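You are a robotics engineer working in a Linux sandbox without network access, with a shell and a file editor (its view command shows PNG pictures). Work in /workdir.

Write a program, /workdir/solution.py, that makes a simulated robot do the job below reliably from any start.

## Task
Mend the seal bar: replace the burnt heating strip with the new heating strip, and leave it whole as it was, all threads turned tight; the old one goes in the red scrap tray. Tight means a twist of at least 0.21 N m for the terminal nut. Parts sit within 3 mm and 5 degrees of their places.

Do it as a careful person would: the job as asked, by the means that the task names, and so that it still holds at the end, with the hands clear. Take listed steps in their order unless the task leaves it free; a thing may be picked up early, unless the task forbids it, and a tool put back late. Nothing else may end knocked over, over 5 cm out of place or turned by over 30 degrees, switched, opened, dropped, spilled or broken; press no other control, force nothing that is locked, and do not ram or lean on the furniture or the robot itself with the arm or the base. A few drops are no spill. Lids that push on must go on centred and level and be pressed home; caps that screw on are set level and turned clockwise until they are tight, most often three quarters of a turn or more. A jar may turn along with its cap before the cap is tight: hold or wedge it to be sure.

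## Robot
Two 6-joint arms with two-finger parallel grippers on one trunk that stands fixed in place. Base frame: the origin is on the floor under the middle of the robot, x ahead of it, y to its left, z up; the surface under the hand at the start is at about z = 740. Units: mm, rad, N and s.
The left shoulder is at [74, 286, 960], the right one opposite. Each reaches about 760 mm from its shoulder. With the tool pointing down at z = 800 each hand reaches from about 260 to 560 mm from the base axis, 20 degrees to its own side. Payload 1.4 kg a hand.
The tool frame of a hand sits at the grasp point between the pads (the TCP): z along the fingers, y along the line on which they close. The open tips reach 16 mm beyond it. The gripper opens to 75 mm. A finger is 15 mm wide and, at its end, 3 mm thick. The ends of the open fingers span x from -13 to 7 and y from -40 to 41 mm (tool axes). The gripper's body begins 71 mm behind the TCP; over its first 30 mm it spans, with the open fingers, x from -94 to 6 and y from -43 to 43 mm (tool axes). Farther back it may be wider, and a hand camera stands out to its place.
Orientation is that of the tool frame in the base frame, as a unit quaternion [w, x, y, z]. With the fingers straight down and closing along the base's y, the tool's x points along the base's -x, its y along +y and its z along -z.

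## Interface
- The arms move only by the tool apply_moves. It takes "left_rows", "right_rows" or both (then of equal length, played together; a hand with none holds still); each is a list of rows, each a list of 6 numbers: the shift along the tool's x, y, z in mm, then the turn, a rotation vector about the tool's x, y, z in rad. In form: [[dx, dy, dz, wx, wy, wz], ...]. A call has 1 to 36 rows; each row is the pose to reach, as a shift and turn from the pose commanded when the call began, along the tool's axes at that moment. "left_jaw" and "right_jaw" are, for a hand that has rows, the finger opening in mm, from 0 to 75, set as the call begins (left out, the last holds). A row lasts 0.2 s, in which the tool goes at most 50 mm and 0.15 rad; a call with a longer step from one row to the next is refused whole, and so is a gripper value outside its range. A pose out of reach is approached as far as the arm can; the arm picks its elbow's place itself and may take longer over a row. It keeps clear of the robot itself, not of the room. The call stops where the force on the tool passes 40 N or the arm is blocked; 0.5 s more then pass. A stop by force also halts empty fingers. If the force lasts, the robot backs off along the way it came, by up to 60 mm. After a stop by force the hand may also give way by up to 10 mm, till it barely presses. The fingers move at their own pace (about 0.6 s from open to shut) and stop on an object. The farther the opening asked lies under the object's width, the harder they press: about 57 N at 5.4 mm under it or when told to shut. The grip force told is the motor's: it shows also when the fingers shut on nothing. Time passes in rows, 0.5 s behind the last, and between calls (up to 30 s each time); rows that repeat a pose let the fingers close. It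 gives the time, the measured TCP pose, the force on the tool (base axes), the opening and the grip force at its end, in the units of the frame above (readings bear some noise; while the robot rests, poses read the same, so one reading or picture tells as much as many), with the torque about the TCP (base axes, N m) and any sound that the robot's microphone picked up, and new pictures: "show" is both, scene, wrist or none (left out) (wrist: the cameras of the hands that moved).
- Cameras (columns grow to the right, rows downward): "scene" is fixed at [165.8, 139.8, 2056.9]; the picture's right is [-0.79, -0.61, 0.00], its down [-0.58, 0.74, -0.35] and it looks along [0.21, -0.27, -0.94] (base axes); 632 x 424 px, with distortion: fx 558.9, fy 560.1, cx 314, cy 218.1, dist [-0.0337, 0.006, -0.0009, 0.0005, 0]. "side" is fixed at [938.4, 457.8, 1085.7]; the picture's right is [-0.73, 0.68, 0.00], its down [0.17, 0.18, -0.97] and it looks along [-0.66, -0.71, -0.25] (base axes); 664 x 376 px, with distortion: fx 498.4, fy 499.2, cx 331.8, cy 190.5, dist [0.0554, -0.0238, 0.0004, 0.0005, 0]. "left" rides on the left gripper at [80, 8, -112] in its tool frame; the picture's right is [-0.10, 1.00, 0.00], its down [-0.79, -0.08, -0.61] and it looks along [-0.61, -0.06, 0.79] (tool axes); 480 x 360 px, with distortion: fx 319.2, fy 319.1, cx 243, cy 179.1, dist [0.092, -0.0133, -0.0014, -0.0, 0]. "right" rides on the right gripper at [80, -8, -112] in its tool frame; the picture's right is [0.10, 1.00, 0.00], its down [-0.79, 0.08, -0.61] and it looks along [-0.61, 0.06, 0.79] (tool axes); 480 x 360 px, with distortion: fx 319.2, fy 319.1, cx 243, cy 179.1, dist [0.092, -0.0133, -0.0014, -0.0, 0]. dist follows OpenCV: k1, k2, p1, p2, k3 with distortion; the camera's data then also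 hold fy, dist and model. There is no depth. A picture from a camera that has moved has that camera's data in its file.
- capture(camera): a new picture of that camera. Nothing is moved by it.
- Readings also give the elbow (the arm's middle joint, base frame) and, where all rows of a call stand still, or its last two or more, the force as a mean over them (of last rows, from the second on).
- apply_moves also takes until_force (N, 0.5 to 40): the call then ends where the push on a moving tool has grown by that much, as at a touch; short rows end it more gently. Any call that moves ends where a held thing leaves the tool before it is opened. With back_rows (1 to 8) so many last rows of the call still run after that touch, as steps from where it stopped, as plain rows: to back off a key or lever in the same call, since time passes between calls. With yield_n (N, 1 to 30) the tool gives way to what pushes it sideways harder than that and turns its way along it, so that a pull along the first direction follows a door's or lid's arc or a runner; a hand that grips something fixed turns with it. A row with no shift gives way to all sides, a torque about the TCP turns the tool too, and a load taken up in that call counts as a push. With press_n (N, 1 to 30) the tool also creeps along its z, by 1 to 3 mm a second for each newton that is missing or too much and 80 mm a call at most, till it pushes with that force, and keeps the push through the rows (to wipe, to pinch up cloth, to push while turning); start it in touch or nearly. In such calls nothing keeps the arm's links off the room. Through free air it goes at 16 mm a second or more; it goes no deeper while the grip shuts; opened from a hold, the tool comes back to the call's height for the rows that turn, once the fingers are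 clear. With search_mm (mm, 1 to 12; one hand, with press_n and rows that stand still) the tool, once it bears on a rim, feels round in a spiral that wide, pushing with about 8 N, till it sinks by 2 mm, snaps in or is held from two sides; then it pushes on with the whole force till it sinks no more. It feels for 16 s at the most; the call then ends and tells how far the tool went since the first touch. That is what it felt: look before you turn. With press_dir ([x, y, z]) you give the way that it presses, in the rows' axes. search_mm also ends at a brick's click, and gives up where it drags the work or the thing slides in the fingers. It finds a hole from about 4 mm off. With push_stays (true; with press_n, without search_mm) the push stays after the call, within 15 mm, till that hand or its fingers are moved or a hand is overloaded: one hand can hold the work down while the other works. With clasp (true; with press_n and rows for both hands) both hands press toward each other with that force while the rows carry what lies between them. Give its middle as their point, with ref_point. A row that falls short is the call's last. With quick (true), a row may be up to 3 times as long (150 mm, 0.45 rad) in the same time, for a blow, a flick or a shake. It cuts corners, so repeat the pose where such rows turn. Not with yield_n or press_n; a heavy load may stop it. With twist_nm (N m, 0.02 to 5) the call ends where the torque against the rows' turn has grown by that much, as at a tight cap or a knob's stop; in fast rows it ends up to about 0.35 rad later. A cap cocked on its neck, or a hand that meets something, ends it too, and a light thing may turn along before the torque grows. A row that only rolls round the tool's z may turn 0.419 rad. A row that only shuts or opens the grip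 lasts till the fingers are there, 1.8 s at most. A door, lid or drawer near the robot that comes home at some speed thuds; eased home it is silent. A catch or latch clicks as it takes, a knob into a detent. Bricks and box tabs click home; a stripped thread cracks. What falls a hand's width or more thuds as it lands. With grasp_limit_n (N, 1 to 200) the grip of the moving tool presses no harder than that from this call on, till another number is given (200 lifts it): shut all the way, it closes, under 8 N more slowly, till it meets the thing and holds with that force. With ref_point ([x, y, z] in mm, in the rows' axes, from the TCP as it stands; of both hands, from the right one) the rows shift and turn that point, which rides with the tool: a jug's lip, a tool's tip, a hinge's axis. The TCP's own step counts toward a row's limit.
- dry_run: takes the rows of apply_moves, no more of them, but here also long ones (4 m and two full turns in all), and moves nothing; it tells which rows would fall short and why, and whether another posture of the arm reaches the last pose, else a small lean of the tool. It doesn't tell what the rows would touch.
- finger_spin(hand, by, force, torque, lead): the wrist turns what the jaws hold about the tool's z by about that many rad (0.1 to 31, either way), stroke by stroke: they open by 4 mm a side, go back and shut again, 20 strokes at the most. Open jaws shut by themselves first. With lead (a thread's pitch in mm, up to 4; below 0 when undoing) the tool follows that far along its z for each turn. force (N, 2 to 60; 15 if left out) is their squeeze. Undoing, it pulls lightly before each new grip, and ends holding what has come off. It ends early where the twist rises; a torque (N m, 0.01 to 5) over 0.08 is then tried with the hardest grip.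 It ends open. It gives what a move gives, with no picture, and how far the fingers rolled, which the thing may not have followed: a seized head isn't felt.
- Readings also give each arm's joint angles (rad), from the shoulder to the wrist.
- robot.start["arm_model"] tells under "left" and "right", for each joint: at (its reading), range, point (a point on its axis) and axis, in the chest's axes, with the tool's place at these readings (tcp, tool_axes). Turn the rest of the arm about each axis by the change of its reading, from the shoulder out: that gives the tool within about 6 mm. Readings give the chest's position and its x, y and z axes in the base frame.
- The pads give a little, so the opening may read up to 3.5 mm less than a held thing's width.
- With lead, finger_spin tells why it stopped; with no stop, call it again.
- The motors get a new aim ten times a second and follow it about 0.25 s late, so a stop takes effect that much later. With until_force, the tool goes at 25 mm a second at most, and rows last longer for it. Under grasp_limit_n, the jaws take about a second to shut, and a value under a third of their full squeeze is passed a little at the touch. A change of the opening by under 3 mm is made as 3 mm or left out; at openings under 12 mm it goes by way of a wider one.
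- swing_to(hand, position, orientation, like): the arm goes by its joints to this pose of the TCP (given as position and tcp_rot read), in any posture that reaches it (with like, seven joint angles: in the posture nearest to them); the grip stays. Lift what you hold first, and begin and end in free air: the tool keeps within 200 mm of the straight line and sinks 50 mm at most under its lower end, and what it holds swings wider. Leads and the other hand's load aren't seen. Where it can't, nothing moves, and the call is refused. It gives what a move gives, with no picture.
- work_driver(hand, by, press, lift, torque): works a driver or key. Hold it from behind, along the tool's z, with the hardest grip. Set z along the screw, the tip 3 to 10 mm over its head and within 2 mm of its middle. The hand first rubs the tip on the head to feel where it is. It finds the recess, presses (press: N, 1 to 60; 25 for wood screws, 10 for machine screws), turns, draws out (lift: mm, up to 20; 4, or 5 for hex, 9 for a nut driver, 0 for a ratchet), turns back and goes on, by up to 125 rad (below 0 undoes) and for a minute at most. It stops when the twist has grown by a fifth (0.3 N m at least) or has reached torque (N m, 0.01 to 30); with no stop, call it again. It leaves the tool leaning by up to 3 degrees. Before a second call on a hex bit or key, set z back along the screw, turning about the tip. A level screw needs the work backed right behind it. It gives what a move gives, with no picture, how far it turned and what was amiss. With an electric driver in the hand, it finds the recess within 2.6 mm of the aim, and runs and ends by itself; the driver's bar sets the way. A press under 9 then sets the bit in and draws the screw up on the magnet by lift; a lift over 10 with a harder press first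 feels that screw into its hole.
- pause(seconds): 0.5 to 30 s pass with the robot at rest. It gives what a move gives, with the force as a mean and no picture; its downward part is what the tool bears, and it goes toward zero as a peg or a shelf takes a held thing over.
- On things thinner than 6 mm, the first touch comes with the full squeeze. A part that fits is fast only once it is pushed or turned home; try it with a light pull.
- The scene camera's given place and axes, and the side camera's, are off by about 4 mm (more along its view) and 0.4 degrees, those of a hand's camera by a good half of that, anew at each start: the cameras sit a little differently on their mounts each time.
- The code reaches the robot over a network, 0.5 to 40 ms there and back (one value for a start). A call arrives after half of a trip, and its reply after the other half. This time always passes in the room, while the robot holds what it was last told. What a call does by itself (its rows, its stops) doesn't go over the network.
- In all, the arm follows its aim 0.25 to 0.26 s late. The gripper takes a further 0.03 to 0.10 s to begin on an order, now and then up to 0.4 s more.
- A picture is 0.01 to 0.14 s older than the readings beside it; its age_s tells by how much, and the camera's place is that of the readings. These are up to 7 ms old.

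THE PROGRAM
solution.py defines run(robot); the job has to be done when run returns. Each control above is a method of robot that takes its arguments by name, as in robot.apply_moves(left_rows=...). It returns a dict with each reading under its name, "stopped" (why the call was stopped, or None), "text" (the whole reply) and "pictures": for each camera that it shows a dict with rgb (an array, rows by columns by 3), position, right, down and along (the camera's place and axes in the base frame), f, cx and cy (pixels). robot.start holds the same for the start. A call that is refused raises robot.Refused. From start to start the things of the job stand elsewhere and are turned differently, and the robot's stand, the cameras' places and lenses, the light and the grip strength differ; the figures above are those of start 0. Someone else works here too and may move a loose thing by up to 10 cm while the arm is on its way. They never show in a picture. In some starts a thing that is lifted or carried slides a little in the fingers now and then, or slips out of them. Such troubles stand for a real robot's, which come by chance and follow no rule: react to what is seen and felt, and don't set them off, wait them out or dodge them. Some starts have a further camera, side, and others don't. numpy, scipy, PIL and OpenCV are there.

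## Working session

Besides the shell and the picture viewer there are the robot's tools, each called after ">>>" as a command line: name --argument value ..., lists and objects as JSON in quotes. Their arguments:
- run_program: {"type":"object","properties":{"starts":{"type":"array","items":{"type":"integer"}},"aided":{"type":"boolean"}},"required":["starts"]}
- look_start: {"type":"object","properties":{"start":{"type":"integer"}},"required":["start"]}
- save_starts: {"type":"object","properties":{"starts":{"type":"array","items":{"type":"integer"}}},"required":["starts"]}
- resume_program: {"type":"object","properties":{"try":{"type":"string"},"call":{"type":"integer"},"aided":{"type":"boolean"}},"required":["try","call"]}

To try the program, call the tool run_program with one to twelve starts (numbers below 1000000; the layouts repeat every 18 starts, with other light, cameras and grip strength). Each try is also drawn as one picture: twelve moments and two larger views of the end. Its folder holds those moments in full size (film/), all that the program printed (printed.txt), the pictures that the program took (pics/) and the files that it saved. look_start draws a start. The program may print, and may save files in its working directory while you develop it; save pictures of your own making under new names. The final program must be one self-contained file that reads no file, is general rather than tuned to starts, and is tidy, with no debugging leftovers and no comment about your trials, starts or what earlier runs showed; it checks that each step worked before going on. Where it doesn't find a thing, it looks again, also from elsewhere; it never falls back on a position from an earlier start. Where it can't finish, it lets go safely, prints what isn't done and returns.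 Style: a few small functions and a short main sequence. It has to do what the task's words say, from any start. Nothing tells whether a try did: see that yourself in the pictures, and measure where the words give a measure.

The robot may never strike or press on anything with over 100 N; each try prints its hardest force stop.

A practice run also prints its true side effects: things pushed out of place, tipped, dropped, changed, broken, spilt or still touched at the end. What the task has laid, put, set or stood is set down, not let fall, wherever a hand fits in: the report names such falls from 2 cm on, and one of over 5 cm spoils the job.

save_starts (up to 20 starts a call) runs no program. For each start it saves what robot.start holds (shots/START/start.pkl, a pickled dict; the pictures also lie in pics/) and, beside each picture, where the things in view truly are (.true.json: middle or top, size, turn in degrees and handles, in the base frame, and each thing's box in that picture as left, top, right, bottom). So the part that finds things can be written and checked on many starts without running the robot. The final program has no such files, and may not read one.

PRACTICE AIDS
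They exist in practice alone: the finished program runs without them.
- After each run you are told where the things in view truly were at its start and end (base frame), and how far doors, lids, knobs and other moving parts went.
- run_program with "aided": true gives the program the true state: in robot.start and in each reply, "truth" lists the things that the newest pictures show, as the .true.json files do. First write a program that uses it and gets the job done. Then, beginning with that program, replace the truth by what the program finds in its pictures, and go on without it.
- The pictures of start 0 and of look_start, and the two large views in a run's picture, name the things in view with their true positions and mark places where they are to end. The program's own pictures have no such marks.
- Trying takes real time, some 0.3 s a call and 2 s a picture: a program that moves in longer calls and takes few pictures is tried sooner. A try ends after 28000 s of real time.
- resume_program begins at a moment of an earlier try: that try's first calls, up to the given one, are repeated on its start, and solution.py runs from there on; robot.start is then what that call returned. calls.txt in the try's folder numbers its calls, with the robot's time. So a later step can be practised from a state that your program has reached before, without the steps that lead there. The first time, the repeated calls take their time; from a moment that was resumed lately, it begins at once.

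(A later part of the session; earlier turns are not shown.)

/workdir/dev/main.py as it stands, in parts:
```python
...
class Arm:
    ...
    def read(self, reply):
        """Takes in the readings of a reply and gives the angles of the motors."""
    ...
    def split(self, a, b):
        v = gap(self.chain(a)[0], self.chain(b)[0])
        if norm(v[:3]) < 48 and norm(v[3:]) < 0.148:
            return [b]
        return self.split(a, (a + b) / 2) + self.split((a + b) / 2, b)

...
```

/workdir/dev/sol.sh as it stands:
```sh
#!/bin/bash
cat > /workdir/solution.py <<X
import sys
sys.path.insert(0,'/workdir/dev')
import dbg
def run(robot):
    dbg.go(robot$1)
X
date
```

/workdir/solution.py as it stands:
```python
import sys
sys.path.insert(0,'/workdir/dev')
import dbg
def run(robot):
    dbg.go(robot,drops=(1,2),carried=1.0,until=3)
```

>>> run_program --starts '[3101,3112,3109,3120,3121,3125]' --aided true

```text
start 3101: the program ran to its end; ended at 594 s after 193 calls; force stops 0; side effects: none; picture: runs/073_start3101/film.png
truly, at the start (base frame, mm): new heating strip middle [436.0, 104.0, 756.0], turned -92.0 degrees; non-stick cover middle [356.0, 115.0, 775.0], turned -90.0 degrees; end clamp middle [356.0, 265.0, 787.0], turned -90.0 degrees; end clamp middle [356.0, -35.0, 787.0], turned 90.0 degrees; terminal nut middle [356.0, 273.0, 802.0], turned -90.0 degrees; terminal nut middle [356.0, -43.0, 802.0], turned -90.0 degrees; scrap top [238.0, -4.0, 744.0], turned -79.0 degrees; figure six type block middle [313.0, -348.0, 761.0], turned -90.0 degrees; slash type block middle [313.0, -398.0, 761.0], turned -90.0 degrees; slash type block middle [247.0, -398.0, 761.0], turned -90.0 degrees; dash type block middle [247.0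, -348.0, 761.0], turned -90.0 degrees; figure two type block middle [379.0, -398.0, 761.0], turned -90.0 degrees; figure eight type block middle [379.0, -348.0, 761.0], turned -90.0 degrees; type tray middle [346.0, -373.0, 746.0], turned -90.0 degrees; figure four type block middle [445.0, -398.0, 761.0], turned -90.0 degrees; figure seven type block middle [445.0, -348.0, 761.0], turned -90.0 degrees
truly, at the end (base frame, mm): new heating strip middle [436.0, 104.0, 756.0], turned -92.0 degrees; non-stick cover middle [358.0, 115.0, 775.0], turned -90.0 degrees; end clamp middle [357.0, 265.0, 787.0], turned -89.0 degrees; end clamp middle [358.0, -36.0, 787.0], turned 89.0 degrees; terminal nut middle [462.0, 313.0, 748.0], turned -110.0 degrees; terminal nut middle [374.0, -135.0, 748.0], turned -151.0 degrees; scrap top [238.0, -4.0, 744.0], turned -79.0 degrees; frame nut middle [216.0, -485.0, 748.0], turned 90.0 degrees; slash type block middle [247.0, -398.0, 761.0], turned -90.0 degrees; seal bar middle [356.0, 114.0, 775.0], turned -90.0 degrees; dash type block middle [247.0, -348.0, 761.0], turned -90.0 degrees; slash type block middle [313.0, -398.0, 761.0], turned -90.0 degrees; figure six type block middle [313.0, -348.0, 761.0], turned -90.0 degrees; strip rest middle [461.0, 104.0, 747.0], turned -92.0 degrees; red scrap tray middle [238.0, -4.0, 752.0], turned -79.0 degrees; type tray middle [346.0, -373.0, 746.0], turned -90.0 degrees
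dropped
dropped

start 3112: the program ran to its end; ended at 865 s after 246 calls; force stops 0; side effects: none; picture: runs/073_start3112/film.png
truly, at the start (base frame, mm): new heating strip middle [479.0, -227.0, 756.0], turned -141.0 degrees; non-stick cover middle [368.0, -206.0, 775.0], turned -135.0 degrees; end clamp middle [475.0, -99.0, 787.0], turned -135.0 degrees; end clamp middle [262.0, -312.0, 787.0], turned 45.0 degrees; terminal nut middle [480.0, -94.0, 802.0], turned -135.0 degrees; terminal nut middle [257.0, -318.0, 802.0], turned -135.0 degrees; burnt heating strip middle [368.0, -206.0, 778.0], turned -135.0 degrees; scrap top [359.0, -60.0, 744.0], turned -137.0 degrees; red scrap tray middle [359.0, -60.0, 752.0], turned -137.0 degrees; seal bar middle [368.0, -206.0, 775.0], turned -135.0 degrees; strip rest middle [495.0, -247.0, 747.0], turned -141.0 degrees; leaflet middle [519.0, -480.0, 873.0], turned -136.0 degrees
truly, at the end (base frame, mm): new heating strip middle [475.0, -217.0, 756.0], turned -136.0 degrees; non-stick cover middle [369.0, -207.0, 775.0], turned -135.0 degrees; end clamp middle [475.0, -100.0, 787.0], turned -134.0 degrees; end clamp middle [263.0, -313.0, 787.0], turned 45.0 degrees; terminal nut middle [319.0, -366.0, 748.0], turned 28.0 degrees; terminal nut middle [288.0, -426.0, 748.0], turned -133.0 degrees; burnt heating strip middle [369.0, -207.0, 778.0], turned -135.0 degrees; scrap top [359.0, -60.0, 744.0], turned -137.0 degrees; figure six type block middle [10.0, -503.0, 761.0], turned -135.0 degrees; figure eight type block middle [57.0, -549.0, 761.0], turned -135.0 degrees; slash type block middle [-25.0, -538.0, 761.0], turned -135.0 degrees; figure two type block middle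 [22.0, -585.0, 761.0], turned -135.0 degrees; figure seven type block middle [104.0, -596.0, 761.0], turned -135.0 degrees; type tray middle [16.0, -544.0, 746.0], turned -135.0 degrees; slash type block middle [-72.0, -491.0, 761.0], turned -135.0 degrees; figure four type block middle [68.0, -631.0, 761.0], turned -135.0 degrees
dropped
the terminal nut is not seen at its place
dropped

start 3109: the program ran to its end; ended at 704 s after 228 calls; force stops 0; side effects: none; picture: runs/073_start3109/film.png
truly, at the start (base frame, mm): new heating strip middle [494.0, -194.0, 756.0], turned -137.0 degrees; non-stick cover middle [439.0, -135.0, 775.0], turned -135.0 degrees; end clamp middle [546.0, -29.0, 787.0], turned -135.0 degrees; end clamp middle [333.0, -242.0, 787.0], turned 45.0 degrees; terminal nut middle [551.0, -23.0, 802.0], turned -135.0 degrees; terminal nut middle [327.0, -247.0, 802.0], turned -135.0 degrees; burnt heating strip middle [439.0, -135.0, 778.0], turned -135.0 degrees; scrap top [316.0, -110.0, 744.0], turned -131.0 degrees; red scrap tray middle [316.0, -110.0, 752.0], turned -131.0 degrees; seal bar middle [439.0, -135.0, 775.0], turned -135.0 degrees; strip rest middle [511.0, -213.0, 747.0], turned -137.0 degrees; figure eight type block middle [128.0, -479.0, 761.0], turned -135.0 degrees; figure seven type block middle [175.0, -525.0, 761.0], turned -135.0 degrees; type tray middle [87.0, -473.0, 746.0], turned -135.0 degrees; leaflet middle [601.0, -418.0, 873.0], turned -125.0 degrees; slash type block middle [46.0, -467.0, 761.0], turned -135.0 degrees
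truly, at the end (base frame, mm): new heating strip middle [493.0, -197.0, 756.0], turned -138.0 degrees; non-stick cover middle [440.0, -136.0, 775.0], turned -135.0 degrees; end clamp middle [546.0, -30.0, 787.0], turned -134.0 degrees; end clamp middle [333.0, -242.0, 787.0], turned 44.0 degrees; terminal nut middle [331.0, -343.0, 748.0], turned 0.0 degrees; terminal nut middle [331.0, -402.0, 748.0], turned -160.0 degrees; burnt heating strip middle [440.0, -136.0, 778.0], turned -135.0 degrees; scrap top [316.0, -110.0, 744.0], turned -131.0 degrees; figure two type block middle [93.0, -514.0, 761.0], turned -135.0 degrees; figure eight type block middle [128.0, -479.0, 761.0], turned -135.0 degrees; slash type block middle [46.0, -467.0, 761.0], turned -135.0 degrees; figure four type block middle [139.0, -561.0, 761.0], turned -135.0 degrees; type tray middle [87.0, -473.0, 746.0], turned -135.0 degrees; figure seven type block middle [175.0, -525.0, 761.0], turned -135.0 degrees; frame nut middle [-84.0, -460.0, 748.0], turned 45.0 degrees; type holder middle [-98.0, -658.0, 761.0], turned -135.0 degrees
dropped
dropped

start 3120: the program ran to its end; ended at 653 s after 212 calls; force stops 0; side effects: none; picture: runs/073_start3120/film.png
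truly, at the start (base frame, mm): new heating strip middle [537.0, -245.0, 756.0], turned -132.0 degrees; non-stick cover middle [510.0, -135.0, 775.0], turned -135.0 degrees; end clamp middle [616.0, -29.0, 787.0], turned -135.0 degrees; end clamp middle [403.0, -242.0, 787.0], turned 45.0 degrees; terminal nut middle [622.0, -23.0, 802.0], turned -135.0 degrees; terminal nut middle [398.0, -247.0, 802.0], turned -135.0 degrees; burnt heating strip middle [510.0, -135.0, 778.0], turned -135.0 degrees; scrap top [457.0, 7.0, 744.0], turned -137.0 degrees; red scrap tray middle [457.0, 7.0, 752.0], turned -137.0 degrees; seal bar middle [510.0, -135.0, 775.0], turned -135.0 degrees; strip rest middle [556.0, -261.0, 747.0], turned -132.0 degrees; figure six type block middle [152.0, -432.0, 761.0], turned -135.0 degrees; dash type block middle [105.0, -385.0, 761.0], turned -135.0 degrees; figure eight type block middle [199.0, -479.0, 761.0], turned -135.0 degrees; type tray middle [158.0, -473.0, 746.0], turned -135.0 degrees; figure seven type block middle [245.0, -525.0, 761.0], turned -135.0 degrees
truly, at the end (base frame, mm): new heating strip middle [537.0, -245.0, 756.0], turned -132.0 degrees; non-stick cover middle [510.0, -134.0, 775.0], turned -135.0 degrees; end clamp middle [616.0, -27.0, 787.0], turned -135.0 degrees; end clamp middle [404.0, -241.0, 787.0], turned 45.0 degrees; terminal nut middle [389.0, -399.0, 748.0], turned -37.0 degrees; terminal nut middle [352.0, -309.0, 748.0], turned 159.0 degrees; burnt heating strip middle [510.0, -134.0, 778.0], turned -135.0 degrees; scrap top [457.0, 7.0, 744.0], turned -137.0 degrees; slash type block middle [117.0, -467.0, 761.0], turned -135.0 degrees; figure two type block middle [163.0, -514.0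, 761.0], turned -135.0 degrees; figure six type block middle [152.0, -432.0, 761.0], turned -135.0 degrees; dash type block middle [105.0, -385.0, 761.0], turned -135.0 degrees; type tray middle [158.0, -473.0, 746.0], turned -135.0 degrees; figure eight type block middle [199.0, -479.0, 761.0], turned -135.0 degrees; figure four type block middle [210.0, -561.0, 761.0], turned -135.0 degrees; figure seven type block middle [245.0, -525.0, 761.0], turned -135.0 degrees
dropped
dropped

start 3121: the program ran to its end; ended at 768 s after 250 calls; force stops 0; side effects: none; picture: runs/073_start3121/film.png
truly, at the start (base frame, mm): new heating strip middle [416.0, -196.0, 756.0], turned -134.0 degrees; non-stick cover middle [368.0, -135.0, 775.0], turned -135.0 degrees; end clamp middle [475.0, -29.0, 787.0], turned -135.0 degrees; end clamp middle [262.0, -242.0, 787.0], turned 45.0 degrees; terminal nut middle [480.0, -23.0, 802.0], turned -135.0 degrees; terminal nut middle [257.0, -247.0, 802.0], turned -135.0 degrees; burnt heating strip middle [368.0, -135.0, 778.0], turned -135.0 degrees; scrap top [362.0, 19.0, 744.0], turned -142.0 degrees; red scrap tray middle [362.0, 19.0, 752.0], turned -142.0 degrees; seal bar middle [368.0, -135.0, 775.0], turned -135.0 degrees; strip rest middle [434.0, -214.0, 747.0], turned -134.0 degrees; leaflet middle [622.0, -306.0, 873.0], turned -130.0 degrees
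truly, at the end (base frame, mm): new heating strip middle [416.0, -196.0, 756.0], turned -134.0 degrees; non-stick cover middle [368.0, -135.0, 775.0], turned -135.0 degrees; end clamp middle [474.0, -28.0, 787.0], turned -135.0 degrees; end clamp middle [261.0, -241.0, 787.0], turned 45.0 degrees; terminal nut middle [323.0, -457.0, 748.0], turned 83.0 degrees; terminal nut middle [297.0, -522.0, 748.0], turned -25.0 degrees; burnt heating strip middle [367.0, -135.0, 778.0], turned -135.0 degrees; scrap top [362.0, 19.0, 744.0], turned -142.0 degrees; figure eight type block middle [57.0, -479.0, 761.0], turned -135.0 degrees; figure seven type block middle [104.0, -525.0, 761.0], turned -135.0 degrees; figure two type block middle [22.0, -514.0, 761.0], turned -135.0 degrees; figure four type block middle [68.0, -561.0, 761.0], turned -135.0 degrees; type tray middle [16.0, -473.0, 746.0], turned -135.0 degrees; type holder middle [-169.0, -658.0, 761.0], turned -135.0 degrees; clamp frame middle [-67.0, -761.0, 750.0], turned -135.0 degrees; red scrap tray middle [362.0, 19.0, 752.0], turned -142.0 degrees
dropped
the terminal nut is not seen at its place
dropped

start 3125: the program ran to its end; ended at 398 s after 158 calls; force stops 0; side effects: sb nut on the floor; picture: runs/073_start3125/film.png
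truly, at the start (base frame, mm): new heating strip middle [492.0, -128.0, 756.0], turned -137.0 degrees; non-stick cover middle [439.0, -64.0, 775.0], turned -135.0 degrees; end clamp middle [546.0, 42.0, 787.0], turned -135.0 degrees; end clamp middle [333.0, -171.0, 787.0], turned 45.0 degrees; terminal nut middle [551.0, 47.0, 802.0], turned -135.0 degrees; terminal nut middle [327.0, -176.0, 802.0], turned -135.0 degrees; burnt heating strip middle [439.0, -64.0, 778.0], turned -135.0 degrees; scrap top [276.0, -32.0, 744.0], turned -132.0 degrees; red scrap tray middle [276.0, -32.0, 752.0], turned -132.0 degrees; seal bar middle [439.0, -64.0, 775.0], turned -135.0 degrees; strip rest middle [509.0, -146.0, 747.0], turned -137.0 degrees; leaflet middle [626.0, -280.0, 873.0], turned -133.0 degrees; figure eight type block middle [128.0, -408.0, 761.0], turned -135.0 degrees; figure seven type block middle [175.0, -455.0, 761.0], turned -135.0 degrees; type tray middle [87.0, -402.0, 746.0], turned -135.0 degrees; figure four type block middle [139.0, -490.0, 761.0], turned -135.0 degrees
truly, at the end (base frame, mm): new heating strip middle [492.0, -128.0, 756.0], turned -137.0 degrees; non-stick cover middle [439.0, -64.0, 775.0], turned -135.0 degrees; end clamp middle [546.0, 42.0, 787.0], turned -135.0 degrees; end clamp middle [333.0, -171.0, 787.0], turned 45.0 degrees; terminal nut middle [132.0, -508.0, 14.0], turned -73.0 degrees; terminal nut middle [328.0, -176.0, 802.0], turned -135.0 degrees; burnt heating strip middle [439.0, -64.0, 778.0], turned -135.0 degrees; scrap top [276.0, -32.0, 744.0], turned -132.0 degrees; seal bar middle [439.0, -64.0, 775.0], turned -135.0 degrees; strip rest middle [509.0, -146.0, 747.0], turned -137.0 degrees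; figure four type block middle [139.0, -490.0, 761.0], turned -135.0 degrees; figure eight type block middle [128.0, -408.0, 761.0], turned -135.0 degrees; figure seven type block middle [175.0, -455.0, 761.0], turned -135.0 degrees; type tray middle [87.0, -402.0, 746.0], turned -135.0 degrees; red scrap tray middle [276.0, -32.0, 752.0], turned -132.0 degrees; type holder middle [-98.0, -588.0, 761.0], turned -135.0 degrees
dropped
the terminal nut is not seen at its place
the terminal nut is not seen at its place
the terminal nut is not seen at its place
the terminal nut is not seen at its place
the terminal nut is not seen at its place
the terminal nut is not seen at its place
the terminal nut is not seen at its place
FAILED Mishap('giving up after 8 attempts')
```

```bash
cd /workdir/dev && for s in 3101 3112 3109 3120 3121 3125; do python story.py 073_start$s 0 5 2>/dev/null | cut -c1-500; done; grep DROP ../runs/073_start3125/dbg.txt | cut -c1-200
python - <<'E'
import glob,re,collections
n=0;c=collections.Counter()
for f in sorted(glob.glob('/workdir/runs/0[3-6]*/dbg.txt')):
    t=open(f).read()
    if 'DROP' in t or 'STEP 0' not in t: continue
    if 'STEP 14' in t or 'Traceback' in t: n+=1
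    step=None
    for l in t.split('\n'):
        if l.startswith('STEP'): step=l.split(' n=')[0]
        if 'MISHAP' in l and ('left the' in l): print(f.split('/')[3],step,l[:14],l.split()[-1])
print(n)
E
```

```text
073_start3101 
S0 
S1 DROP 83[391,-132,740 t0 .83|356,272,802 t0] 
S2 DROP 174[480,321,740 t0 .80|465,315,748 t0]
073_start3112 
S0 
S1 DROP 78[393,-319,744 t35 .34|388,-322,753 t57] !80:unseen<examine 89[405,-325,744 t35 .59|388,-322,753 t57] TUMBLE !93:unseen<look 104[397,-319,744 t28a .50|388,-322,753 t57] TUMBLE 124[247,-428,744 t35 .75|240,-421,751 t37] TUMBLE 144[360,-399,740 t0 .65|348,-396,748 t0] 
S2 DROP 228[302,-434,740 t0 .73|319,-366,748 t0]
073_start3109 
S0 
S1 DROP 85[474,-331,756 t180 .70|476,-331,748 t180] TUMBLE 106[299,-469,754 t90 .66|300,-463,754 t90] TUMBLE 126[330,-340,740 t0 .84|331,-343,748 t0] 
S2 DROP 210[334,-382,740 t0 .84|331,-343,748 t0]
073_start3120 
S0 
S1 DROP 109[511,-203,740 t0 .76|505,-201,748 t0] 
S2 DROP 194[374,-294,740 t0 .78|389,-399,748 t0]
073_start3121 
S0 
S1 DROP 80[317,-358,756 t180 .70|] TUMBLE 99[298,-450,754 t90 .45|300,-460,754 t90] !101:unseen<examine 109[312,-485,754 t90 .75|300,-460,754 t90] !111:unseen<examine 118[310,-478,754 t90 .74|300,-460,754 t90] !120:unseen<examine 125[309,-476,754 t90 .74|300,-460,754 t90] !127:unseen<examine 127[304,-446,754 t90 .43|300,-460,754 t90] TUMBLE 149[368,-402,740 t0 .74|362,-402,748 t0] 
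S2 DROP 232[280,-448,740 t0 .76|323,-457,748 t0]
073_start3125 
S0 
S1 DROP !84:unseen<look !98:unseen<look !110:unseen<look !122:unseen<look !134:unseen<look !146:unseen<look !158:unseen<look !158:up after 8 attempts
  DROP terminal nut at [516.7  72.9 826.2] -> [('terminal ', [364.0, -791.0, 14.0], -90.0, 90), ('terminal ', [328.0, -176.0, 802.0], -135.0, 0)]
031_start51 STEP 4 lay it aside   MISHAP 128 s move<goto<put<transfer<park
037_start65 STEP 8 scrap the burnt strip   MISHAP 198 s move<rise<take
037_start78 STEP 13 put a nut back   MISHAP 330 s move<rise<take
037_start78 STEP 15 put a nut back   MISHAP 444 s move<rise<take
037_start82 STEP 8 scrap the burnt strip   MISHAP 198 s move<rise<take
044_start143 STEP 13 put a nut back   MISHAP 373 s move<rise<take
044_start145 STEP 1 take off a nut   MISHAP 64 st move<rise<take
044_start154 STEP 1 take off a nut   MISHAP 87 st move<goto<put
047_start4504 STEP 3 take off a clamp   MISHAP 139 s move<rise<take
047_start9009 STEP 11 put a nut back   MISHAP 323 s move<rise<take
048_start20000 STEP 1 take off a nut   MISHAP 66 st move<goto<put
048_start20000 STEP 1 take off a nut   MISHAP 259 s move<rise<take
048_start20000 STEP 5 take off the cover   MISHAP 391 s move<goto<put
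048_start20004 STEP 1 take off a nut   MISHAP 95 st move<goto<put
052_start425 STEP 13 put a nut back   MISHAP 428 s move<rise<take
053_start509 STEP 5 take off the cover   MISHAP 191 s move<rise<take
053_start509 STEP 7 fit the new strip   MISHAP 241 s move<goto<thread
053_start514 STEP 2 take off a nut   MISHAP 132 s move<rise<take
054_start549 STEP 7 fit the new strip   MISHAP 218 s move<rise<take
066_start3001 STEP 2 take off a nut   MISHAP 136 s move<goto<travel
066_start3001 STEP 2 take off a nut   MISHAP 307 s move<rise<take
066_start3001 STEP 7 fit the new strip   MISHAP 433 s move<rise<take
066_start3004 STEP 7 fit the new strip   MISHAP 218 s move<rise<take
066_start3011 STEP 1 take off a nut   MISHAP 67 st move<goto<travel
066_start3011 STEP 6 scrap the burnt strip   MISHAP 225 s move<rise<take
066_start3016 STEP 5 take off the cover   MISHAP 188 s move<rise<take
066_start3016 STEP 6 scrap the burnt strip   MISHAP 215 s move<goto<travel
117
```

```bash
cd /workdir/dev && cp main.py main_074.py && ./sol.sh && cat ../solution.py
```

```text
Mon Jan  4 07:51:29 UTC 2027
import sys
sys.path.insert(0,'/workdir/dev')
import dbg
def run(robot):
    dbg.go(robot)
```

>>> run_program --starts '[3996,3997,3998,3999,4001,4002,4005,4006,4007,4008,4009,4011]' --aided true

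```text
start 3996: the program ran to its end; ended at 1306 s after 501 calls; force stops 0; side effects: none; picture: runs/074_start3996/film.png
truly, at the start (base frame, mm): new heating strip middle [526.0, -239.0, 756.0], turned -132.0 degrees; non-stick cover middle [439.0, -206.0, 775.0], turned -135.0 degrees; end clamp middle [546.0, -99.0, 787.0], turned -135.0 degrees; end clamp middle [333.0, -312.0, 787.0], turned 45.0 degrees; terminal nut middle [551.0, -94.0, 802.0], turned -135.0 degrees; terminal nut middle [327.0, -318.0, 802.0], turned -135.0 degrees; scrap top [377.0, -72.0, 744.0], turned -139.0 degrees; seal bar middle [439.0, -206.0, 775.0], turned -135.0 degrees; red scrap tray middle [377.0, -72.0, 752.0], turned -139.0 degrees; strip rest middle [544.0, -256.0, 747.0], turned -132.0 degrees; figure six type block middle [81.0, -503.0, 761.0], turned -135.0 degrees; figure eight type block middle [128.0, -549.0, 761.0], turned -135.0 degrees; leaflet middle [582.0, -495.0, 873.0], turned -142.0 degrees; figure seven type block middle [175.0, -596.0, 761.0], turned -135.0 degrees; type tray middle [87.0, -544.0, 746.0], turned -135.0 degrees; slash type block middle [46.0, -538.0, 761.0], turned -135.0 degrees
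truly, at the end (base frame, mm): new heating strip middle [440.0, -206.0, 778.0], turned -135.0 degrees; non-stick cover middle [440.0, -207.0, 775.0], turned -135.0 degrees; end clamp middle [546.0, -99.0, 787.0], turned -136.0 degrees; end clamp middle [332.0, -312.0, 787.0], turned 45.0 degrees; terminal nut middle [551.0, -94.0, 802.0], turned 172.0 degrees; terminal nut middle [327.0, -317.0, 802.0], turned 165.0 degrees; burnt heating strip middle [374.0, -71.0, 746.0], turned -139.0 degrees; scrap top [374.0, -70.0, 744.0], turned -139.0 degrees; figure six type block middle [81.0, -503.0, 761.0], turned -135.0 degrees; dash type block middle [35.0, -456.0, 761.0], turned -135.0 degrees; slash type block middle [46.0, -538.0, 761.0], turned -135.0 degrees; slash type block middle [-1.0, -491.0, 761.0], turned -135.0 degrees; figure eight type block middle [128.0, -549.0, 761.0], turned -135.0 degrees; figure two type block middle [93.0, -585.0, 761.0], turned -135.0 degrees; type tray middle [87.0, -544.0, 746.0], turned -135.0 degrees; figure seven type block middle [175.0, -596.0, 761.0], turned -135.0 degrees
the end clamp does not go on

start 3997: the program ran to its end; ended at 1285 s after 474 calls; force stops 0; side effects: none; picture: runs/074_start3997/film.png
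truly, at the start (base frame, mm): new heating strip middle [451.0, -179.0, 756.0], turned -130.0 degrees; non-stick cover middle [439.0, -64.0, 775.0], turned -135.0 degrees; end clamp middle [546.0, 42.0, 787.0], turned -135.0 degrees; end clamp middle [333.0, -171.0, 787.0], turned 45.0 degrees; terminal nut middle [551.0, 47.0, 802.0], turned -135.0 degrees; terminal nut middle [327.0, -176.0, 802.0], turned -135.0 degrees; burnt heating strip middle [439.0, -64.0, 778.0], turned -135.0 degrees; scrap top [342.0, 28.0, 744.0], turned -135.0 degrees; red scrap tray middle [342.0, 28.0, 752.0], turned -135.0 degrees; seal bar middle [439.0, -64.0, 775.0], turned -135.0 degrees; strip rest middle [470.0, -195.0, 747.0], turned -130.0 degrees; figure seven type block middle [175.0, -455.0, 761.0], turned -135.0 degrees; leaflet middle [641.0, -307.0, 873.0], turned -131.0 degrees; type tray middle [87.0, -402.0, 746.0], turned -135.0 degrees; figure four type block middle [139.0, -490.0, 761.0], turned -135.0 degrees
truly, at the end (base frame, mm): new heating strip middle [439.0, -65.0, 778.0], turned -135.0 degrees; non-stick cover middle [440.0, -65.0, 775.0], turned -135.0 degrees; end clamp middle [547.0, 41.0, 787.0], turned -135.0 degrees; end clamp middle [333.0, -172.0, 787.0], turned 43.0 degrees; terminal nut middle [551.0, 47.0, 802.0], turned 167.0 degrees; terminal nut middle [327.0, -176.0, 802.0], turned 79.0 degrees; burnt heating strip middle [342.0, 25.0, 746.0], turned -136.0 degrees; scrap top [342.0, 27.0, 744.0], turned -135.0 degrees; figure two type block middle [93.0, -443.0, 761.0], turned -135.0 degrees; figure four type block middle [139.0, -490.0, 761.0], turned -135.0 degrees; figure eight type block middle [128.0, -408.0, 761.0], turned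 -135.0 degrees; figure seven type block middle [175.0, -455.0, 761.0], turned -135.0 degrees; type tray middle [87.0, -402.0, 746.0], turned -135.0 degrees; figure six type block middle [81.0, -361.0, 761.0], turned -135.0 degrees; type holder middle [-98.0, -588.0, 761.0], turned -135.0 degrees; clamp frame middle [4.0, -690.0, 750.0], turned -135.0 degrees
stopped in row 7 (right hand): the held thing left the tool; the commanded pose is now the measured one

start 3998: the program ran to its end; ended at 1326 s after 502 calls; force stops 0; side effects: none; picture: runs/074_start3998/film.png
truly, at the start (base frame, mm): new heating strip middle [434.0, -194.0, 756.0], turned -136.0 degrees; non-stick cover middle [368.0, -135.0, 775.0], turned -135.0 degrees; end clamp middle [475.0, -29.0, 787.0], turned -135.0 degrees; end clamp middle [262.0, -242.0, 787.0], turned 45.0 degrees; terminal nut middle [480.0, -23.0, 802.0], turned -135.0 degrees; terminal nut middle [257.0, -247.0, 802.0], turned -135.0 degrees; burnt heating strip middle [368.0, -135.0, 778.0], turned -135.0 degrees; scrap top [300.0, -38.0, 744.0], turned -140.0 degrees; seal bar middle [368.0, -135.0, 775.0], turned -135.0 degrees; strip rest middle [452.0, -212.0, 747.0], turned -136.0 degrees; red scrap tray middle [300.0, -38.0, 752.0], turned -140.0 degrees; leaflet middle [638.0, -306.0, 873.0], turned -145.0 degrees; figure eight type block middle [57.0, -479.0, 761.0], turned -135.0 degrees; figure seven type block middle [104.0, -525.0, 761.0], turned -135.0 degrees
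truly, at the end (base frame, mm): new heating strip middle [368.0, -136.0, 778.0], turned -135.0 degrees; non-stick cover middle [368.0, -135.0, 775.0], turned -135.0 degrees; end clamp middle [475.0, -29.0, 787.0], turned -138.0 degrees; end clamp middle [261.0, -243.0, 787.0], turned 46.0 degrees; terminal nut middle [480.0, -24.0, 802.0], turned 165.0 degrees; terminal nut middle [256.0, -247.0, 802.0], turned 60.0 degrees; burnt heating strip middle [302.0, -37.0, 746.0], turned -140.0 degrees; scrap top [300.0, -38.0, 744.0], turned -140.0 degrees; figure seven type block middle [104.0, -525.0, 761.0], turned -135.0 degrees; figure eight type block middle [57.0, -479.0, 761.0], turned -135.0 degrees; figure four type block middle [68.0, -561.0, 761.0], turned -135.0 degrees; figure two type block middle [22.0, -514.0, 761.0], turned -135.0 degrees; type tray middle [16.0, -473.0, 746.0], turned -135.0 degrees; type holder middle [-169.0, -658.0, 761.0], turned -135.0 degrees; clamp frame middle [-67.0, -761.0, 750.0], turned -135.0 degrees; red scrap tray middle [300.0, -38.0, 752.0], turned -140.0 degrees
the cover is not midway between the studs

start 3999: the program ran to its end; ended at 1223 s after 445 calls; force stops 0; side effects: none; picture: runs/074_start3999/film.png
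truly, at the start (base frame, mm): new heating strip middle [423.0, -275.0, 756.0], turned -139.0 degrees; non-stick cover middle [368.0, -206.0, 775.0], turned -135.0 degrees; end clamp middle [475.0, -99.0, 787.0], turned -135.0 degrees; end clamp middle [262.0, -312.0, 787.0], turned 45.0 degrees; terminal nut middle [480.0, -94.0, 802.0], turned -135.0 degrees; terminal nut middle [257.0, -318.0, 802.0], turned -135.0 degrees; burnt heating strip middle [368.0, -206.0, 778.0], turned -135.0 degrees; scrap top [294.0, -117.0, 744.0], turned -142.0 degrees; seal bar middle [368.0, -206.0, 775.0], turned -135.0 degrees; red scrap tray middle [294.0, -117.0, 752.0], turned -142.0 degrees; strip rest middle [440.0, -294.0, 747.0], turned -139.0 degrees; leaflet middle [584.0, -421.0, 873.0], turned -137.0 degrees
truly, at the end (base frame, mm): new heating strip middle [369.0, -206.0, 778.0], turned -135.0 degrees; non-stick cover middle [370.0, -206.0, 775.0], turned -135.0 degrees; end clamp middle [476.0, -99.0, 787.0], turned -136.0 degrees; end clamp middle [262.0, -313.0, 787.0], turned 44.0 degrees; terminal nut middle [481.0, -94.0, 802.0], turned 133.0 degrees; terminal nut middle [256.0, -317.0, 802.0], turned 142.0 degrees; burnt heating strip middle [294.0, -121.0, 746.0], turned -143.0 degrees; scrap top [297.0, -121.0, 744.0], turned -143.0 degrees; figure eight type block middle [57.0, -549.0, 761.0], turned -135.0 degrees; figure six type block middle [10.0, -503.0, 761.0], turned -135.0 degrees; figure seven type block middle [104.0, -596.0, 761.0], turned -135.0 degrees; figure two type block middle [22.0, -585.0, 761.0], turned -135.0 degrees; slash type block middle [-25.0, -538.0, 761.0], turned -135.0 degrees; type tray middle [16.0, -544.0, 746.0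], turned -135.0 degrees; figure four type block middle [68.0, -631.0, 761.0], turned -135.0 degrees; slash type block middle [-72.0, -491.0, 761.0], turned -135.0 degrees

start 4001: the program ran to its end; ended at 1294 s after 466 calls; force stops 0; side effects: none; picture: runs/074_start4001/film.png
truly, at the start (base frame, mm): new heating strip middle [436.0, 104.0, 756.0], turned -92.0 degrees; non-stick cover middle [356.0, 115.0, 775.0], turned -90.0 degrees; end clamp middle [356.0, 265.0, 787.0], turned -90.0 degrees; end clamp middle [356.0, -35.0, 787.0], turned 90.0 degrees; terminal nut middle [356.0, 273.0, 802.0], turned -90.0 degrees; terminal nut middle [356.0, -43.0, 802.0], turned -90.0 degrees; scrap top [238.0, -4.0, 744.0], turned -79.0 degrees; slash type block middle [313.0, -398.0, 761.0], turned -90.0 degrees; figure six type block middle [313.0, -348.0, 761.0], turned -90.0 degrees; slash type block middle [247.0, -398.0, 761.0], turned -90.0 degrees; dash type block middle [247.0, -348.0, 761.0], turned -90.0 degrees; figure two type block middle [379.0, -398.0, 761.0], turned -90.0 degrees; figure eight type block middle [379.0, -348.0, 761.0], turned -90.0 degrees; type tray middle [346.0, -373.0, 746.0], turned -90.0 degrees; figure four type block middle [445.0, -398.0, 761.0], turned -90.0 degrees; figure seven type block middle [445.0, -348.0, 761.0], turned -90.0 degrees
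truly, at the end (base frame, mm): new heating strip middle [357.0, 115.0, 778.0], turned -90.0 degrees; non-stick cover middle [357.0, 114.0, 775.0], turned -90.0 degrees; end clamp middle [357.0, 266.0, 787.0], turned -89.0 degrees; end clamp middle [356.0, -36.0, 787.0], turned 88.0 degrees; terminal nut middle [357.0, 273.0, 802.0], turned -158.0 degrees; terminal nut middle [355.0, -43.0, 802.0], turned -168.0 degrees; burnt heating strip middle [239.0, -1.0, 746.0], turned -79.0 degrees; scrap top [238.0, -4.0, 744.0], turned -79.0 degrees; frame nut middle [216.0, -485.0, 748.0], turned 90.0 degrees; slash type block middle [247.0, -398.0, 761.0], turned -90.0 degrees; dash type block middle [247.0, -348.0, 761.0], turned -90.0 degrees; seal bar middle [356.0, 115.0, 775.0], turned -90.0 degrees; slash type block middle [313.0, -398.0, 761.0], turned -90.0 degrees; figure six type block middle [313.0, -348.0, 761.0], turned -90.0 degrees; type tray middle [346.0, -373.0, 746.0], turned -90.0 degrees; strip rest middle [461.0, 104.0, 747.0], turned -92.0 degrees

start 4002: the program ran to its end; ended at 1460 s after 609 calls; force stops 0; side effects: none; picture: runs/074_start4002/film.png
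truly, at the start (base frame, mm): new heating strip middle [537.0, -245.0, 756.0], turned -132.0 degrees; non-stick cover middle [510.0, -135.0, 775.0], turned -135.0 degrees; end clamp middle [616.0, -29.0, 787.0], turned -135.0 degrees; end clamp middle [403.0, -242.0, 787.0], turned 45.0 degrees; terminal nut middle [622.0, -23.0, 802.0], turned -135.0 degrees; terminal nut middle [398.0, -247.0, 802.0], turned -135.0 degrees; scrap top [457.0, 7.0, 744.0], turned -137.0 degrees; seal bar middle [510.0, -135.0, 775.0], turned -135.0 degrees; strip rest middle [556.0, -261.0, 747.0], turned -132.0 degrees; red scrap tray middle [457.0, 7.0, 752.0], turned -137.0 degrees; figure six type block middle [152.0, -432.0, 761.0], turned -135.0 degrees; dash type block middle [105.0, -385.0, 761.0], turned -135.0 degrees; figure eight type block middle [199.0, -479.0, 761.0], turned -135.0 degrees; type tray middle [158.0, -473.0, 746.0], turned -135.0 degrees; figure seven type block middle [245.0, -525.0, 761.0], turned -135.0 degrees; slash type block middle [117.0, -467.0, 761.0], turned -135.0 degrees
truly, at the end (base frame, mm): new heating strip middle [510.0, -135.0, 778.0], turned -135.0 degrees; non-stick cover middle [510.0, -135.0, 775.0], turned -135.0 degrees; end clamp middle [617.0, -29.0, 787.0], turned -135.0 degrees; end clamp middle [403.0, -242.0, 787.0], turned 45.0 degrees; terminal nut middle [622.0, -24.0, 802.0], turned 68.0 degrees; terminal nut middle [398.0, -246.0, 802.0], turned 169.0 degrees; burnt heating strip middle [463.0, 9.0, 746.0], turned -136.0 degrees; scrap top [464.0, 13.0, 744.0], turned -137.0 degrees; slash type block middle [117.0, -467.0, 761.0], turned -135.0 degrees; figure two type block middle [163.0, -514.0, 761.0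], turned -135.0 degrees; figure six type block middle [152.0, -432.0, 761.0], turned -135.0 degrees; figure eight type block middle [199.0, -479.0, 761.0], turned -135.0 degrees; dash type block middle [105.0, -385.0, 761.0], turned -135.0 degrees; type tray middle [158.0, -473.0, 746.0], turned -135.0 degrees; figure four type block middle [210.0, -561.0, 761.0], turned -135.0 degrees; figure seven type block middle [245.0, -525.0, 761.0], turned -135.0 degrees
the fingers missed the nut
the terminal nut does not go on

start 4005: the program ran to its end; ended at 1300 s after 488 calls; force stops 0; side effects: none; picture: runs/074_start4005/film.png
truly, at the start (base frame, mm): new heating strip middle [503.0, -250.0, 756.0], turned -136.0 degrees; non-stick cover middle [368.0, -206.0, 775.0], turned -135.0 degrees; end clamp middle [475.0, -99.0, 787.0], turned -135.0 degrees; end clamp middle [262.0, -312.0, 787.0], turned 45.0 degrees; terminal nut middle [480.0, -94.0, 802.0], turned -135.0 degrees; terminal nut middle [257.0, -318.0, 802.0], turned -135.0 degrees; scrap top [343.0, -47.0, 744.0], turned -142.0 degrees; seal bar middle [368.0, -206.0, 775.0], turned -135.0 degrees; red scrap tray middle [343.0, -47.0, 752.0], turned -142.0 degrees; strip rest middle [520.0, -267.0, 747.0], turned -136.0 degrees; leaflet middle [673.0, -358.0, 873.0], turned -136.0 degrees; figure eight type block middle [57.0, -549.0, 761.0], turned -135.0 degrees; figure seven type block middle [104.0, -596.0, 761.0], turned -135.0 degrees
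truly, at the end (base frame, mm): new heating strip middle [369.0, -206.0, 778.0], turned -135.0 degrees; non-stick cover middle [369.0, -205.0, 775.0], turned -135.0 degrees; end clamp middle [476.0, -100.0, 787.0], turned -135.0 degrees; end clamp middle [262.0, -314.0, 787.0], turned 43.0 degrees; terminal nut middle [480.0, -95.0, 802.0], turned -132.0 degrees; terminal nut middle [257.0, -318.0, 802.0], turned 48.0 degrees; burnt heating strip middle [345.0, -51.0, 746.0], turned -143.0 degrees; scrap top [345.0, -50.0, 744.0], turned -143.0 degrees; figure eight type block middle [57.0, -549.0, 761.0], turned -135.0 degrees; figure six type block middle [10.0, -503.0, 761.0], turned -135.0 degrees; figure seven type block middle [104.0, -596.0, 761.0], turned -135.0 degrees; figure two type block middle [22.0, -585.0, 761.0], turned -135.0 degrees; slash type block middle [-25.0, -538.0, 761.0], turned -135.0 degrees; type tray middle [16.0, -544.0, 746.0], turned -135.0 degrees; figure four type block middle [68.0, -631.0, 761.0], turned -135.0 degrees; slash type block middle [-72.0, -491.0, 761.0], turned -135.0 degrees
the clamp has turned under the nut

start 4006: the program ran to its end; ended at 1418 s after 521 calls; force stops 0; side effects: none; picture: runs/074_start4006/film.png
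truly, at the start (base frame, mm): new heating strip middle [484.0, 61.0, 756.0], turned -90.0 degrees; non-stick cover middle [406.0, -35.0, 775.0], turned -90.0 degrees; end clamp middle [406.0, 115.0, 787.0], turned -90.0 degrees; end clamp middle [406.0, -185.0, 787.0], turned 90.0 degrees; terminal nut middle [406.0, 123.0, 802.0], turned -90.0 degrees; terminal nut middle [406.0, -193.0, 802.0], turned -90.0 degrees; scrap top [296.0, -76.0, 744.0], turned -90.0 degrees; dash type block middle [297.0, -498.0, 761.0], turned -90.0 degrees; figure six type block middle [363.0, -498.0, 761.0], turned -90.0 degrees; slash type block middle [297.0, -548.0, 761.0], turned -90.0 degrees; slash type block middle [363.0, -548.0, 761.0], turned -90.0 degrees; figure eight type block middle [429.0, -498.0, 761.0], turned -90.0 degrees; type tray middle [396.0, -523.0, 746.0], turned -90.0 degrees; frame nut middle [266.0, -635.0, 748.0], turned 90.0 degrees; figure seven type block middle [495.0, -498.0, 761.0], turned -90.0 degrees; seal bar middle [406.0, -35.0, 775.0], turned -90.0 degrees
truly, at the end (base frame, mm): new heating strip middle [407.0, -34.0, 778.0], turned -90.0 degrees; non-stick cover middle [408.0, -33.0, 775.0], turned -90.0 degrees; end clamp middle [407.0, 117.0, 787.0], turned -89.0 degrees; end clamp middle [407.0, -186.0, 787.0], turned 88.0 degrees; terminal nut middle [407.0, 124.0, 802.0], turned -12.0 degrees; terminal nut middle [406.0, -192.0, 802.0], turned -153.0 degrees; burnt heating strip middle [296.0, -75.0, 746.0], turned -90.0 degrees; scrap top [296.0, -76.0, 744.0], turned -90.0 degrees; dash type block middle [297.0, -498.0, 761.0], turned -90.0 degrees; slash type block middle [297.0, -548.0, 761.0], turned -90.0 degrees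; frame nut middle [266.0, -635.0, 748.0], turned 90.0 degrees; figure six type block middle [363.0, -498.0, 761.0], turned -90.0 degrees; slash type block middle [363.0, -548.0, 761.0], turned -90.0 degrees; type tray middle [396.0, -523.0, 746.0], turned -90.0 degrees; figure eight type block middle [429.0, -498.0, 761.0], turned -90.0 degrees; figure two type block middle [429.0, -548.0, 761.0], turned -90.0 degrees
stopped in row 9 (left hand): the held thing left the tool; the commanded pose is now the measured one
the terminal nut is not seen at its place

start 4007: the program ran to its end; ended at 1496 s after 577 calls; force stops 0; side effects: none; picture: runs/074_start4007/film.png
truly, at the start (base frame, mm): new heating strip middle [492.0, -128.0, 756.0], turned -137.0 degrees; non-stick cover middle [439.0, -64.0, 775.0], turned -135.0 degrees; end clamp middle [546.0, 42.0, 787.0], turned -135.0 degrees; end clamp middle [333.0, -171.0, 787.0], turned 45.0 degrees; terminal nut middle [551.0, 47.0, 802.0], turned -135.0 degrees; terminal nut middle [327.0, -176.0, 802.0], turned -135.0 degrees; scrap top [276.0, -32.0, 744.0], turned -132.0 degrees; red scrap tray middle [276.0, -32.0, 752.0], turned -132.0 degrees; seal bar middle [439.0, -64.0, 775.0], turned -135.0 degrees; strip rest middle [509.0, -146.0, 747.0], turned -137.0 degrees; leaflet middle [626.0, -280.0, 873.0], turned -133.0 degrees; figure seven type block middle [175.0, -455.0, 761.0], turned -135.0 degrees; type tray middle [87.0, -402.0, 746.0], turned -135.0 degrees
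truly, at the end (base frame, mm): new heating strip middle [440.0, -65.0, 778.0], turned -135.0 degrees; non-stick cover middle [440.0, -65.0, 775.0], turned 45.0 degrees; end clamp middle [547.0, 42.0, 787.0], turned -133.0 degrees; end clamp middle [333.0, -171.0, 787.0], turned 43.0 degrees; terminal nut middle [552.0, 47.0, 802.0], turned 133.0 degrees; terminal nut middle [327.0, -175.0, 802.0], turned 140.0 degrees; burnt heating strip middle [277.0, -32.0, 746.0], turned -132.0 degrees; scrap top [276.0, -32.0, 744.0], turned -132.0 degrees; figure four type block middle [139.0, -490.0, 761.0], turned -135.0 degrees; figure eight type block middle [128.0, -408.0, 761.0], turned -135.0 degrees; figure seven type block middle [175.0, -455.0, 761.0], turned -135.0 degrees; type tray middle [87.0, -402.0, 746.0], turned -135.0 degrees; type holder middle [-98.0, -588.0, 761.0], turned -135.0 degrees; clamp frame middle [4.0, -690.0, 750.0], turned -135.0 degrees; leaflet middle [145.0, -831.0, 873.0], turned -135.0 degrees; red scrap tray middle [276.0, -32.0, 752.0], turned -132.0 degrees
the fingers missed the cover

start 4008: the program ran to its end; ended at 1360 s after 512 calls; force stops 0; side effects: none; picture: runs/074_start4008/film.png
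truly, at the start (base frame, mm): new heating strip middle [603.0, 47.0, 756.0], turned -78.0 degrees; non-stick cover middle [506.0, -35.0, 775.0], turned -90.0 degrees; end clamp middle [506.0, 115.0, 787.0], turned -90.0 degrees; end clamp middle [506.0, -185.0, 787.0], turned 90.0 degrees; terminal nut middle [506.0, 123.0, 802.0], turned -90.0 degrees; terminal nut middle [506.0, -193.0, 802.0], turned -90.0 degrees; scrap top [370.0, -81.0, 744.0], turned -90.0 degrees; dash type block middle [397.0, -498.0, 761.0], turned -90.0 degrees; slash type block middle [397.0, -548.0, 761.0], turned -90.0 degrees; figure six type block middle [463.0, -498.0, 761.0], turned -90.0 degrees; slash type block middle [463.0, -548.0, 761.0], turned -90.0 degrees; frame nut middle [366.0, -635.0, 748.0], turned 90.0 degrees; type tray middle [496.0, -523.0, 746.0], turned -90.0 degrees; figure eight type block middle [529.0, -498.0, 761.0], turned -90.0 degrees; figure two type block middle [529.0, -548.0, 761.0], turned -90.0 degrees; vacuum packer lid middle [25.0, 775.0, 1170.0], turned to 55.0 degrees (shut 0.0, open 55.0)
truly, at the end (base frame, mm): new heating strip middle [506.0, -35.0, 778.0], turned -90.0 degrees; non-stick cover middle [506.0, -35.0, 775.0], turned -90.0 degrees; end clamp middle [506.0, 116.0, 787.0], turned -89.0 degrees; end clamp middle [506.0, -186.0, 787.0], turned 90.0 degrees; terminal nut middle [506.0, 123.0, 802.0], turned -162.0 degrees; terminal nut middle [505.0, -193.0, 802.0], turned -151.0 degrees; burnt heating strip middle [372.0, -80.0, 746.0], turned -90.0 degrees; scrap top [371.0, -82.0, 744.0], turned -90.0 degrees; dash type block middle [397.0, -498.0, 761.0], turned -90.0 degrees; slash type block middle [397.0, -548.0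, 761.0], turned -90.0 degrees; frame nut middle [366.0, -635.0, 748.0], turned 90.0 degrees; figure six type block middle [463.0, -498.0, 761.0], turned -90.0 degrees; slash type block middle [463.0, -548.0, 761.0], turned -90.0 degrees
truly, parts that move: vacuum packer lid turns from 0 (shut) to 55 (open) degrees: 55 at the start, 55 to 55 on the way, 55 at the end
the cover is not midway between the studs
the end clamp is not seen at its place

start 4009: the program ran to its end; ended at 1284 s after 477 calls; force stops 0; side effects: none; picture: runs/074_start4009/film.png
truly, at the start (base frame, mm): new heating strip middle [494.0, -194.0, 756.0], turned -137.0 degrees; non-stick cover middle [439.0, -135.0, 775.0], turned -135.0 degrees; end clamp middle [546.0, -29.0, 787.0], turned -135.0 degrees; end clamp middle [333.0, -242.0, 787.0], turned 45.0 degrees; terminal nut middle [551.0, -23.0, 802.0], turned -135.0 degrees; terminal nut middle [327.0, -247.0, 802.0], turned -135.0 degrees; scrap top [316.0, -110.0, 744.0], turned -131.0 degrees; red scrap tray middle [316.0, -110.0, 752.0], turned -131.0 degrees; seal bar middle [439.0, -135.0, 775.0], turned -135.0 degrees; strip rest middle [511.0, -213.0, 747.0], turned -137.0 degrees; leaflet middle [601.0, -418.0, 873.0], turned -125.0 degrees; figure eight type block middle [128.0, -479.0, 761.0], turned -135.0 degrees; figure seven type block middle [175.0, -525.0, 761.0], turned -135.0 degrees; type tray middle [87.0, -473.0, 746.0], turned -135.0 degrees; slash type block middle [46.0, -467.0, 761.0], turned -135.0 degrees; figure two type block middle [93.0, -514.0, 761.0], turned -135.0 degrees
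truly, at the end (base frame, mm): new heating strip middle [439.0, -136.0, 778.0], turned -135.0 degrees; non-stick cover middle [440.0, -135.0, 775.0], turned -135.0 degrees; end clamp middle [546.0, -28.0, 787.0], turned -135.0 degrees; end clamp middle [333.0, -242.0, 787.0], turned 44.0 degrees; terminal nut middle [551.0, -24.0, 802.0], turned 145.0 degrees; terminal nut middle [327.0, -247.0, 802.0], turned 176.0 degrees; burnt heating strip middle [317.0, -110.0, 746.0], turned -131.0 degrees; scrap top [317.0, -111.0, 744.0], turned -131.0 degrees; figure two type block middle [93.0, -514.0, 761.0], turned -135.0 degrees; figure eight type block middle [128.0, -479.0, 761.0], turned -135.0 degrees; slash type block middle [46.0, -467.0, 761.0], turned -135.0 degrees; figure four type block middle [139.0, -561.0, 761.0], turned -135.0 degrees; figure seven type block middle [175.0, -525.0, 761.0], turned -135.0 degrees; type tray middle [87.0, -473.0, 746.0], turned -135.0 degrees; type holder middle [-98.0, -658.0, 761.0], turned -135.0 degrees; clamp frame middle [4.0, -761.0, 750.0], turned -135.0 degrees
stopped in row 5 (right hand): the held thing left the tool; the commanded pose is now the measured one

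start 4011: the program ran to its end; ended at 1262 s after 483 calls; force stops 0; side effects: none; picture: runs/074_start4011/film.png
truly, at the start (base frame, mm): new heating strip middle [596.0, -240.0, 756.0], turned -127.0 degrees; non-stick cover middle [474.0, -171.0, 775.0], turned -135.0 degrees; end clamp middle [581.0, -64.0, 787.0], turned -135.0 degrees; end clamp middle [368.0, -277.0, 787.0], turned 45.0 degrees; terminal nut middle [586.0, -59.0, 802.0], turned -135.0 degrees; terminal nut middle [363.0, -282.0, 802.0], turned -135.0 degrees; scrap top [456.0, -1.0, 744.0], turned -130.0 degrees; figure seven type block middle [210.0, -561.0, 761.0], turned -135.0 degrees; figure two type block middle [128.0, -549.0, 761.0], turned -135.0 degrees; figure four type block middle [175.0, -596.0, 761.0], turned -135.0 degrees; type tray middle [122.0, -508.0, 746.0], turned -135.0 degrees; slash type block middle [81.0, -503.0, 761.0], turned -135.0 degrees; red scrap tray middle [456.0, -1.0, 752.0], turned -130.0 degrees; seal bar middle [474.0, -171.0, 775.0], turned -135.0 degrees; type holder middle [-63.0, -694.0, 761.0], turned -135.0 degrees; clamp frame middle [39.0, -796.0, 750.0], turned -135.0 degrees
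truly, at the end (base frame, mm): new heating strip middle [474.0, -171.0, 778.0], turned -135.0 degrees; non-stick cover middle [475.0, -170.0, 775.0], turned -135.0 degrees; end clamp middle [580.0, -64.0, 787.0], turned -137.0 degrees; end clamp middle [367.0, -278.0, 787.0], turned 45.0 degrees; terminal nut middle [586.0, -59.0, 802.0], turned 23.0 degrees; terminal nut middle [362.0, -282.0, 802.0], turned 169.0 degrees; burnt heating strip middle [452.0, -2.0, 746.0], turned -130.0 degrees; scrap top [455.0, 1.0, 744.0], turned -130.0 degrees; slash type block middle [81.0, -503.0, 761.0], turned -135.0 degrees; figure six type block middle [117.0, -467.0, 761.0], turned -135.0 degrees; figure two type block middle [128.0, -549.0, 761.0], turned -135.0 degrees; figure eight type block middle [163.0, -514.0, 761.0], turned -135.0 degrees; type tray middle [122.0, -508.0, 746.0], turned -135.0 degrees; figure four type block middle [175.0, -596.0, 761.0], turned -135.0 degrees; figure seven type block middle [210.0, -561.0, 761.0], turned -135.0 degrees; frame nut middle [-49.0, -496.0, 748.0], turned 45.0 degrees
the cover is not seen at its place
```

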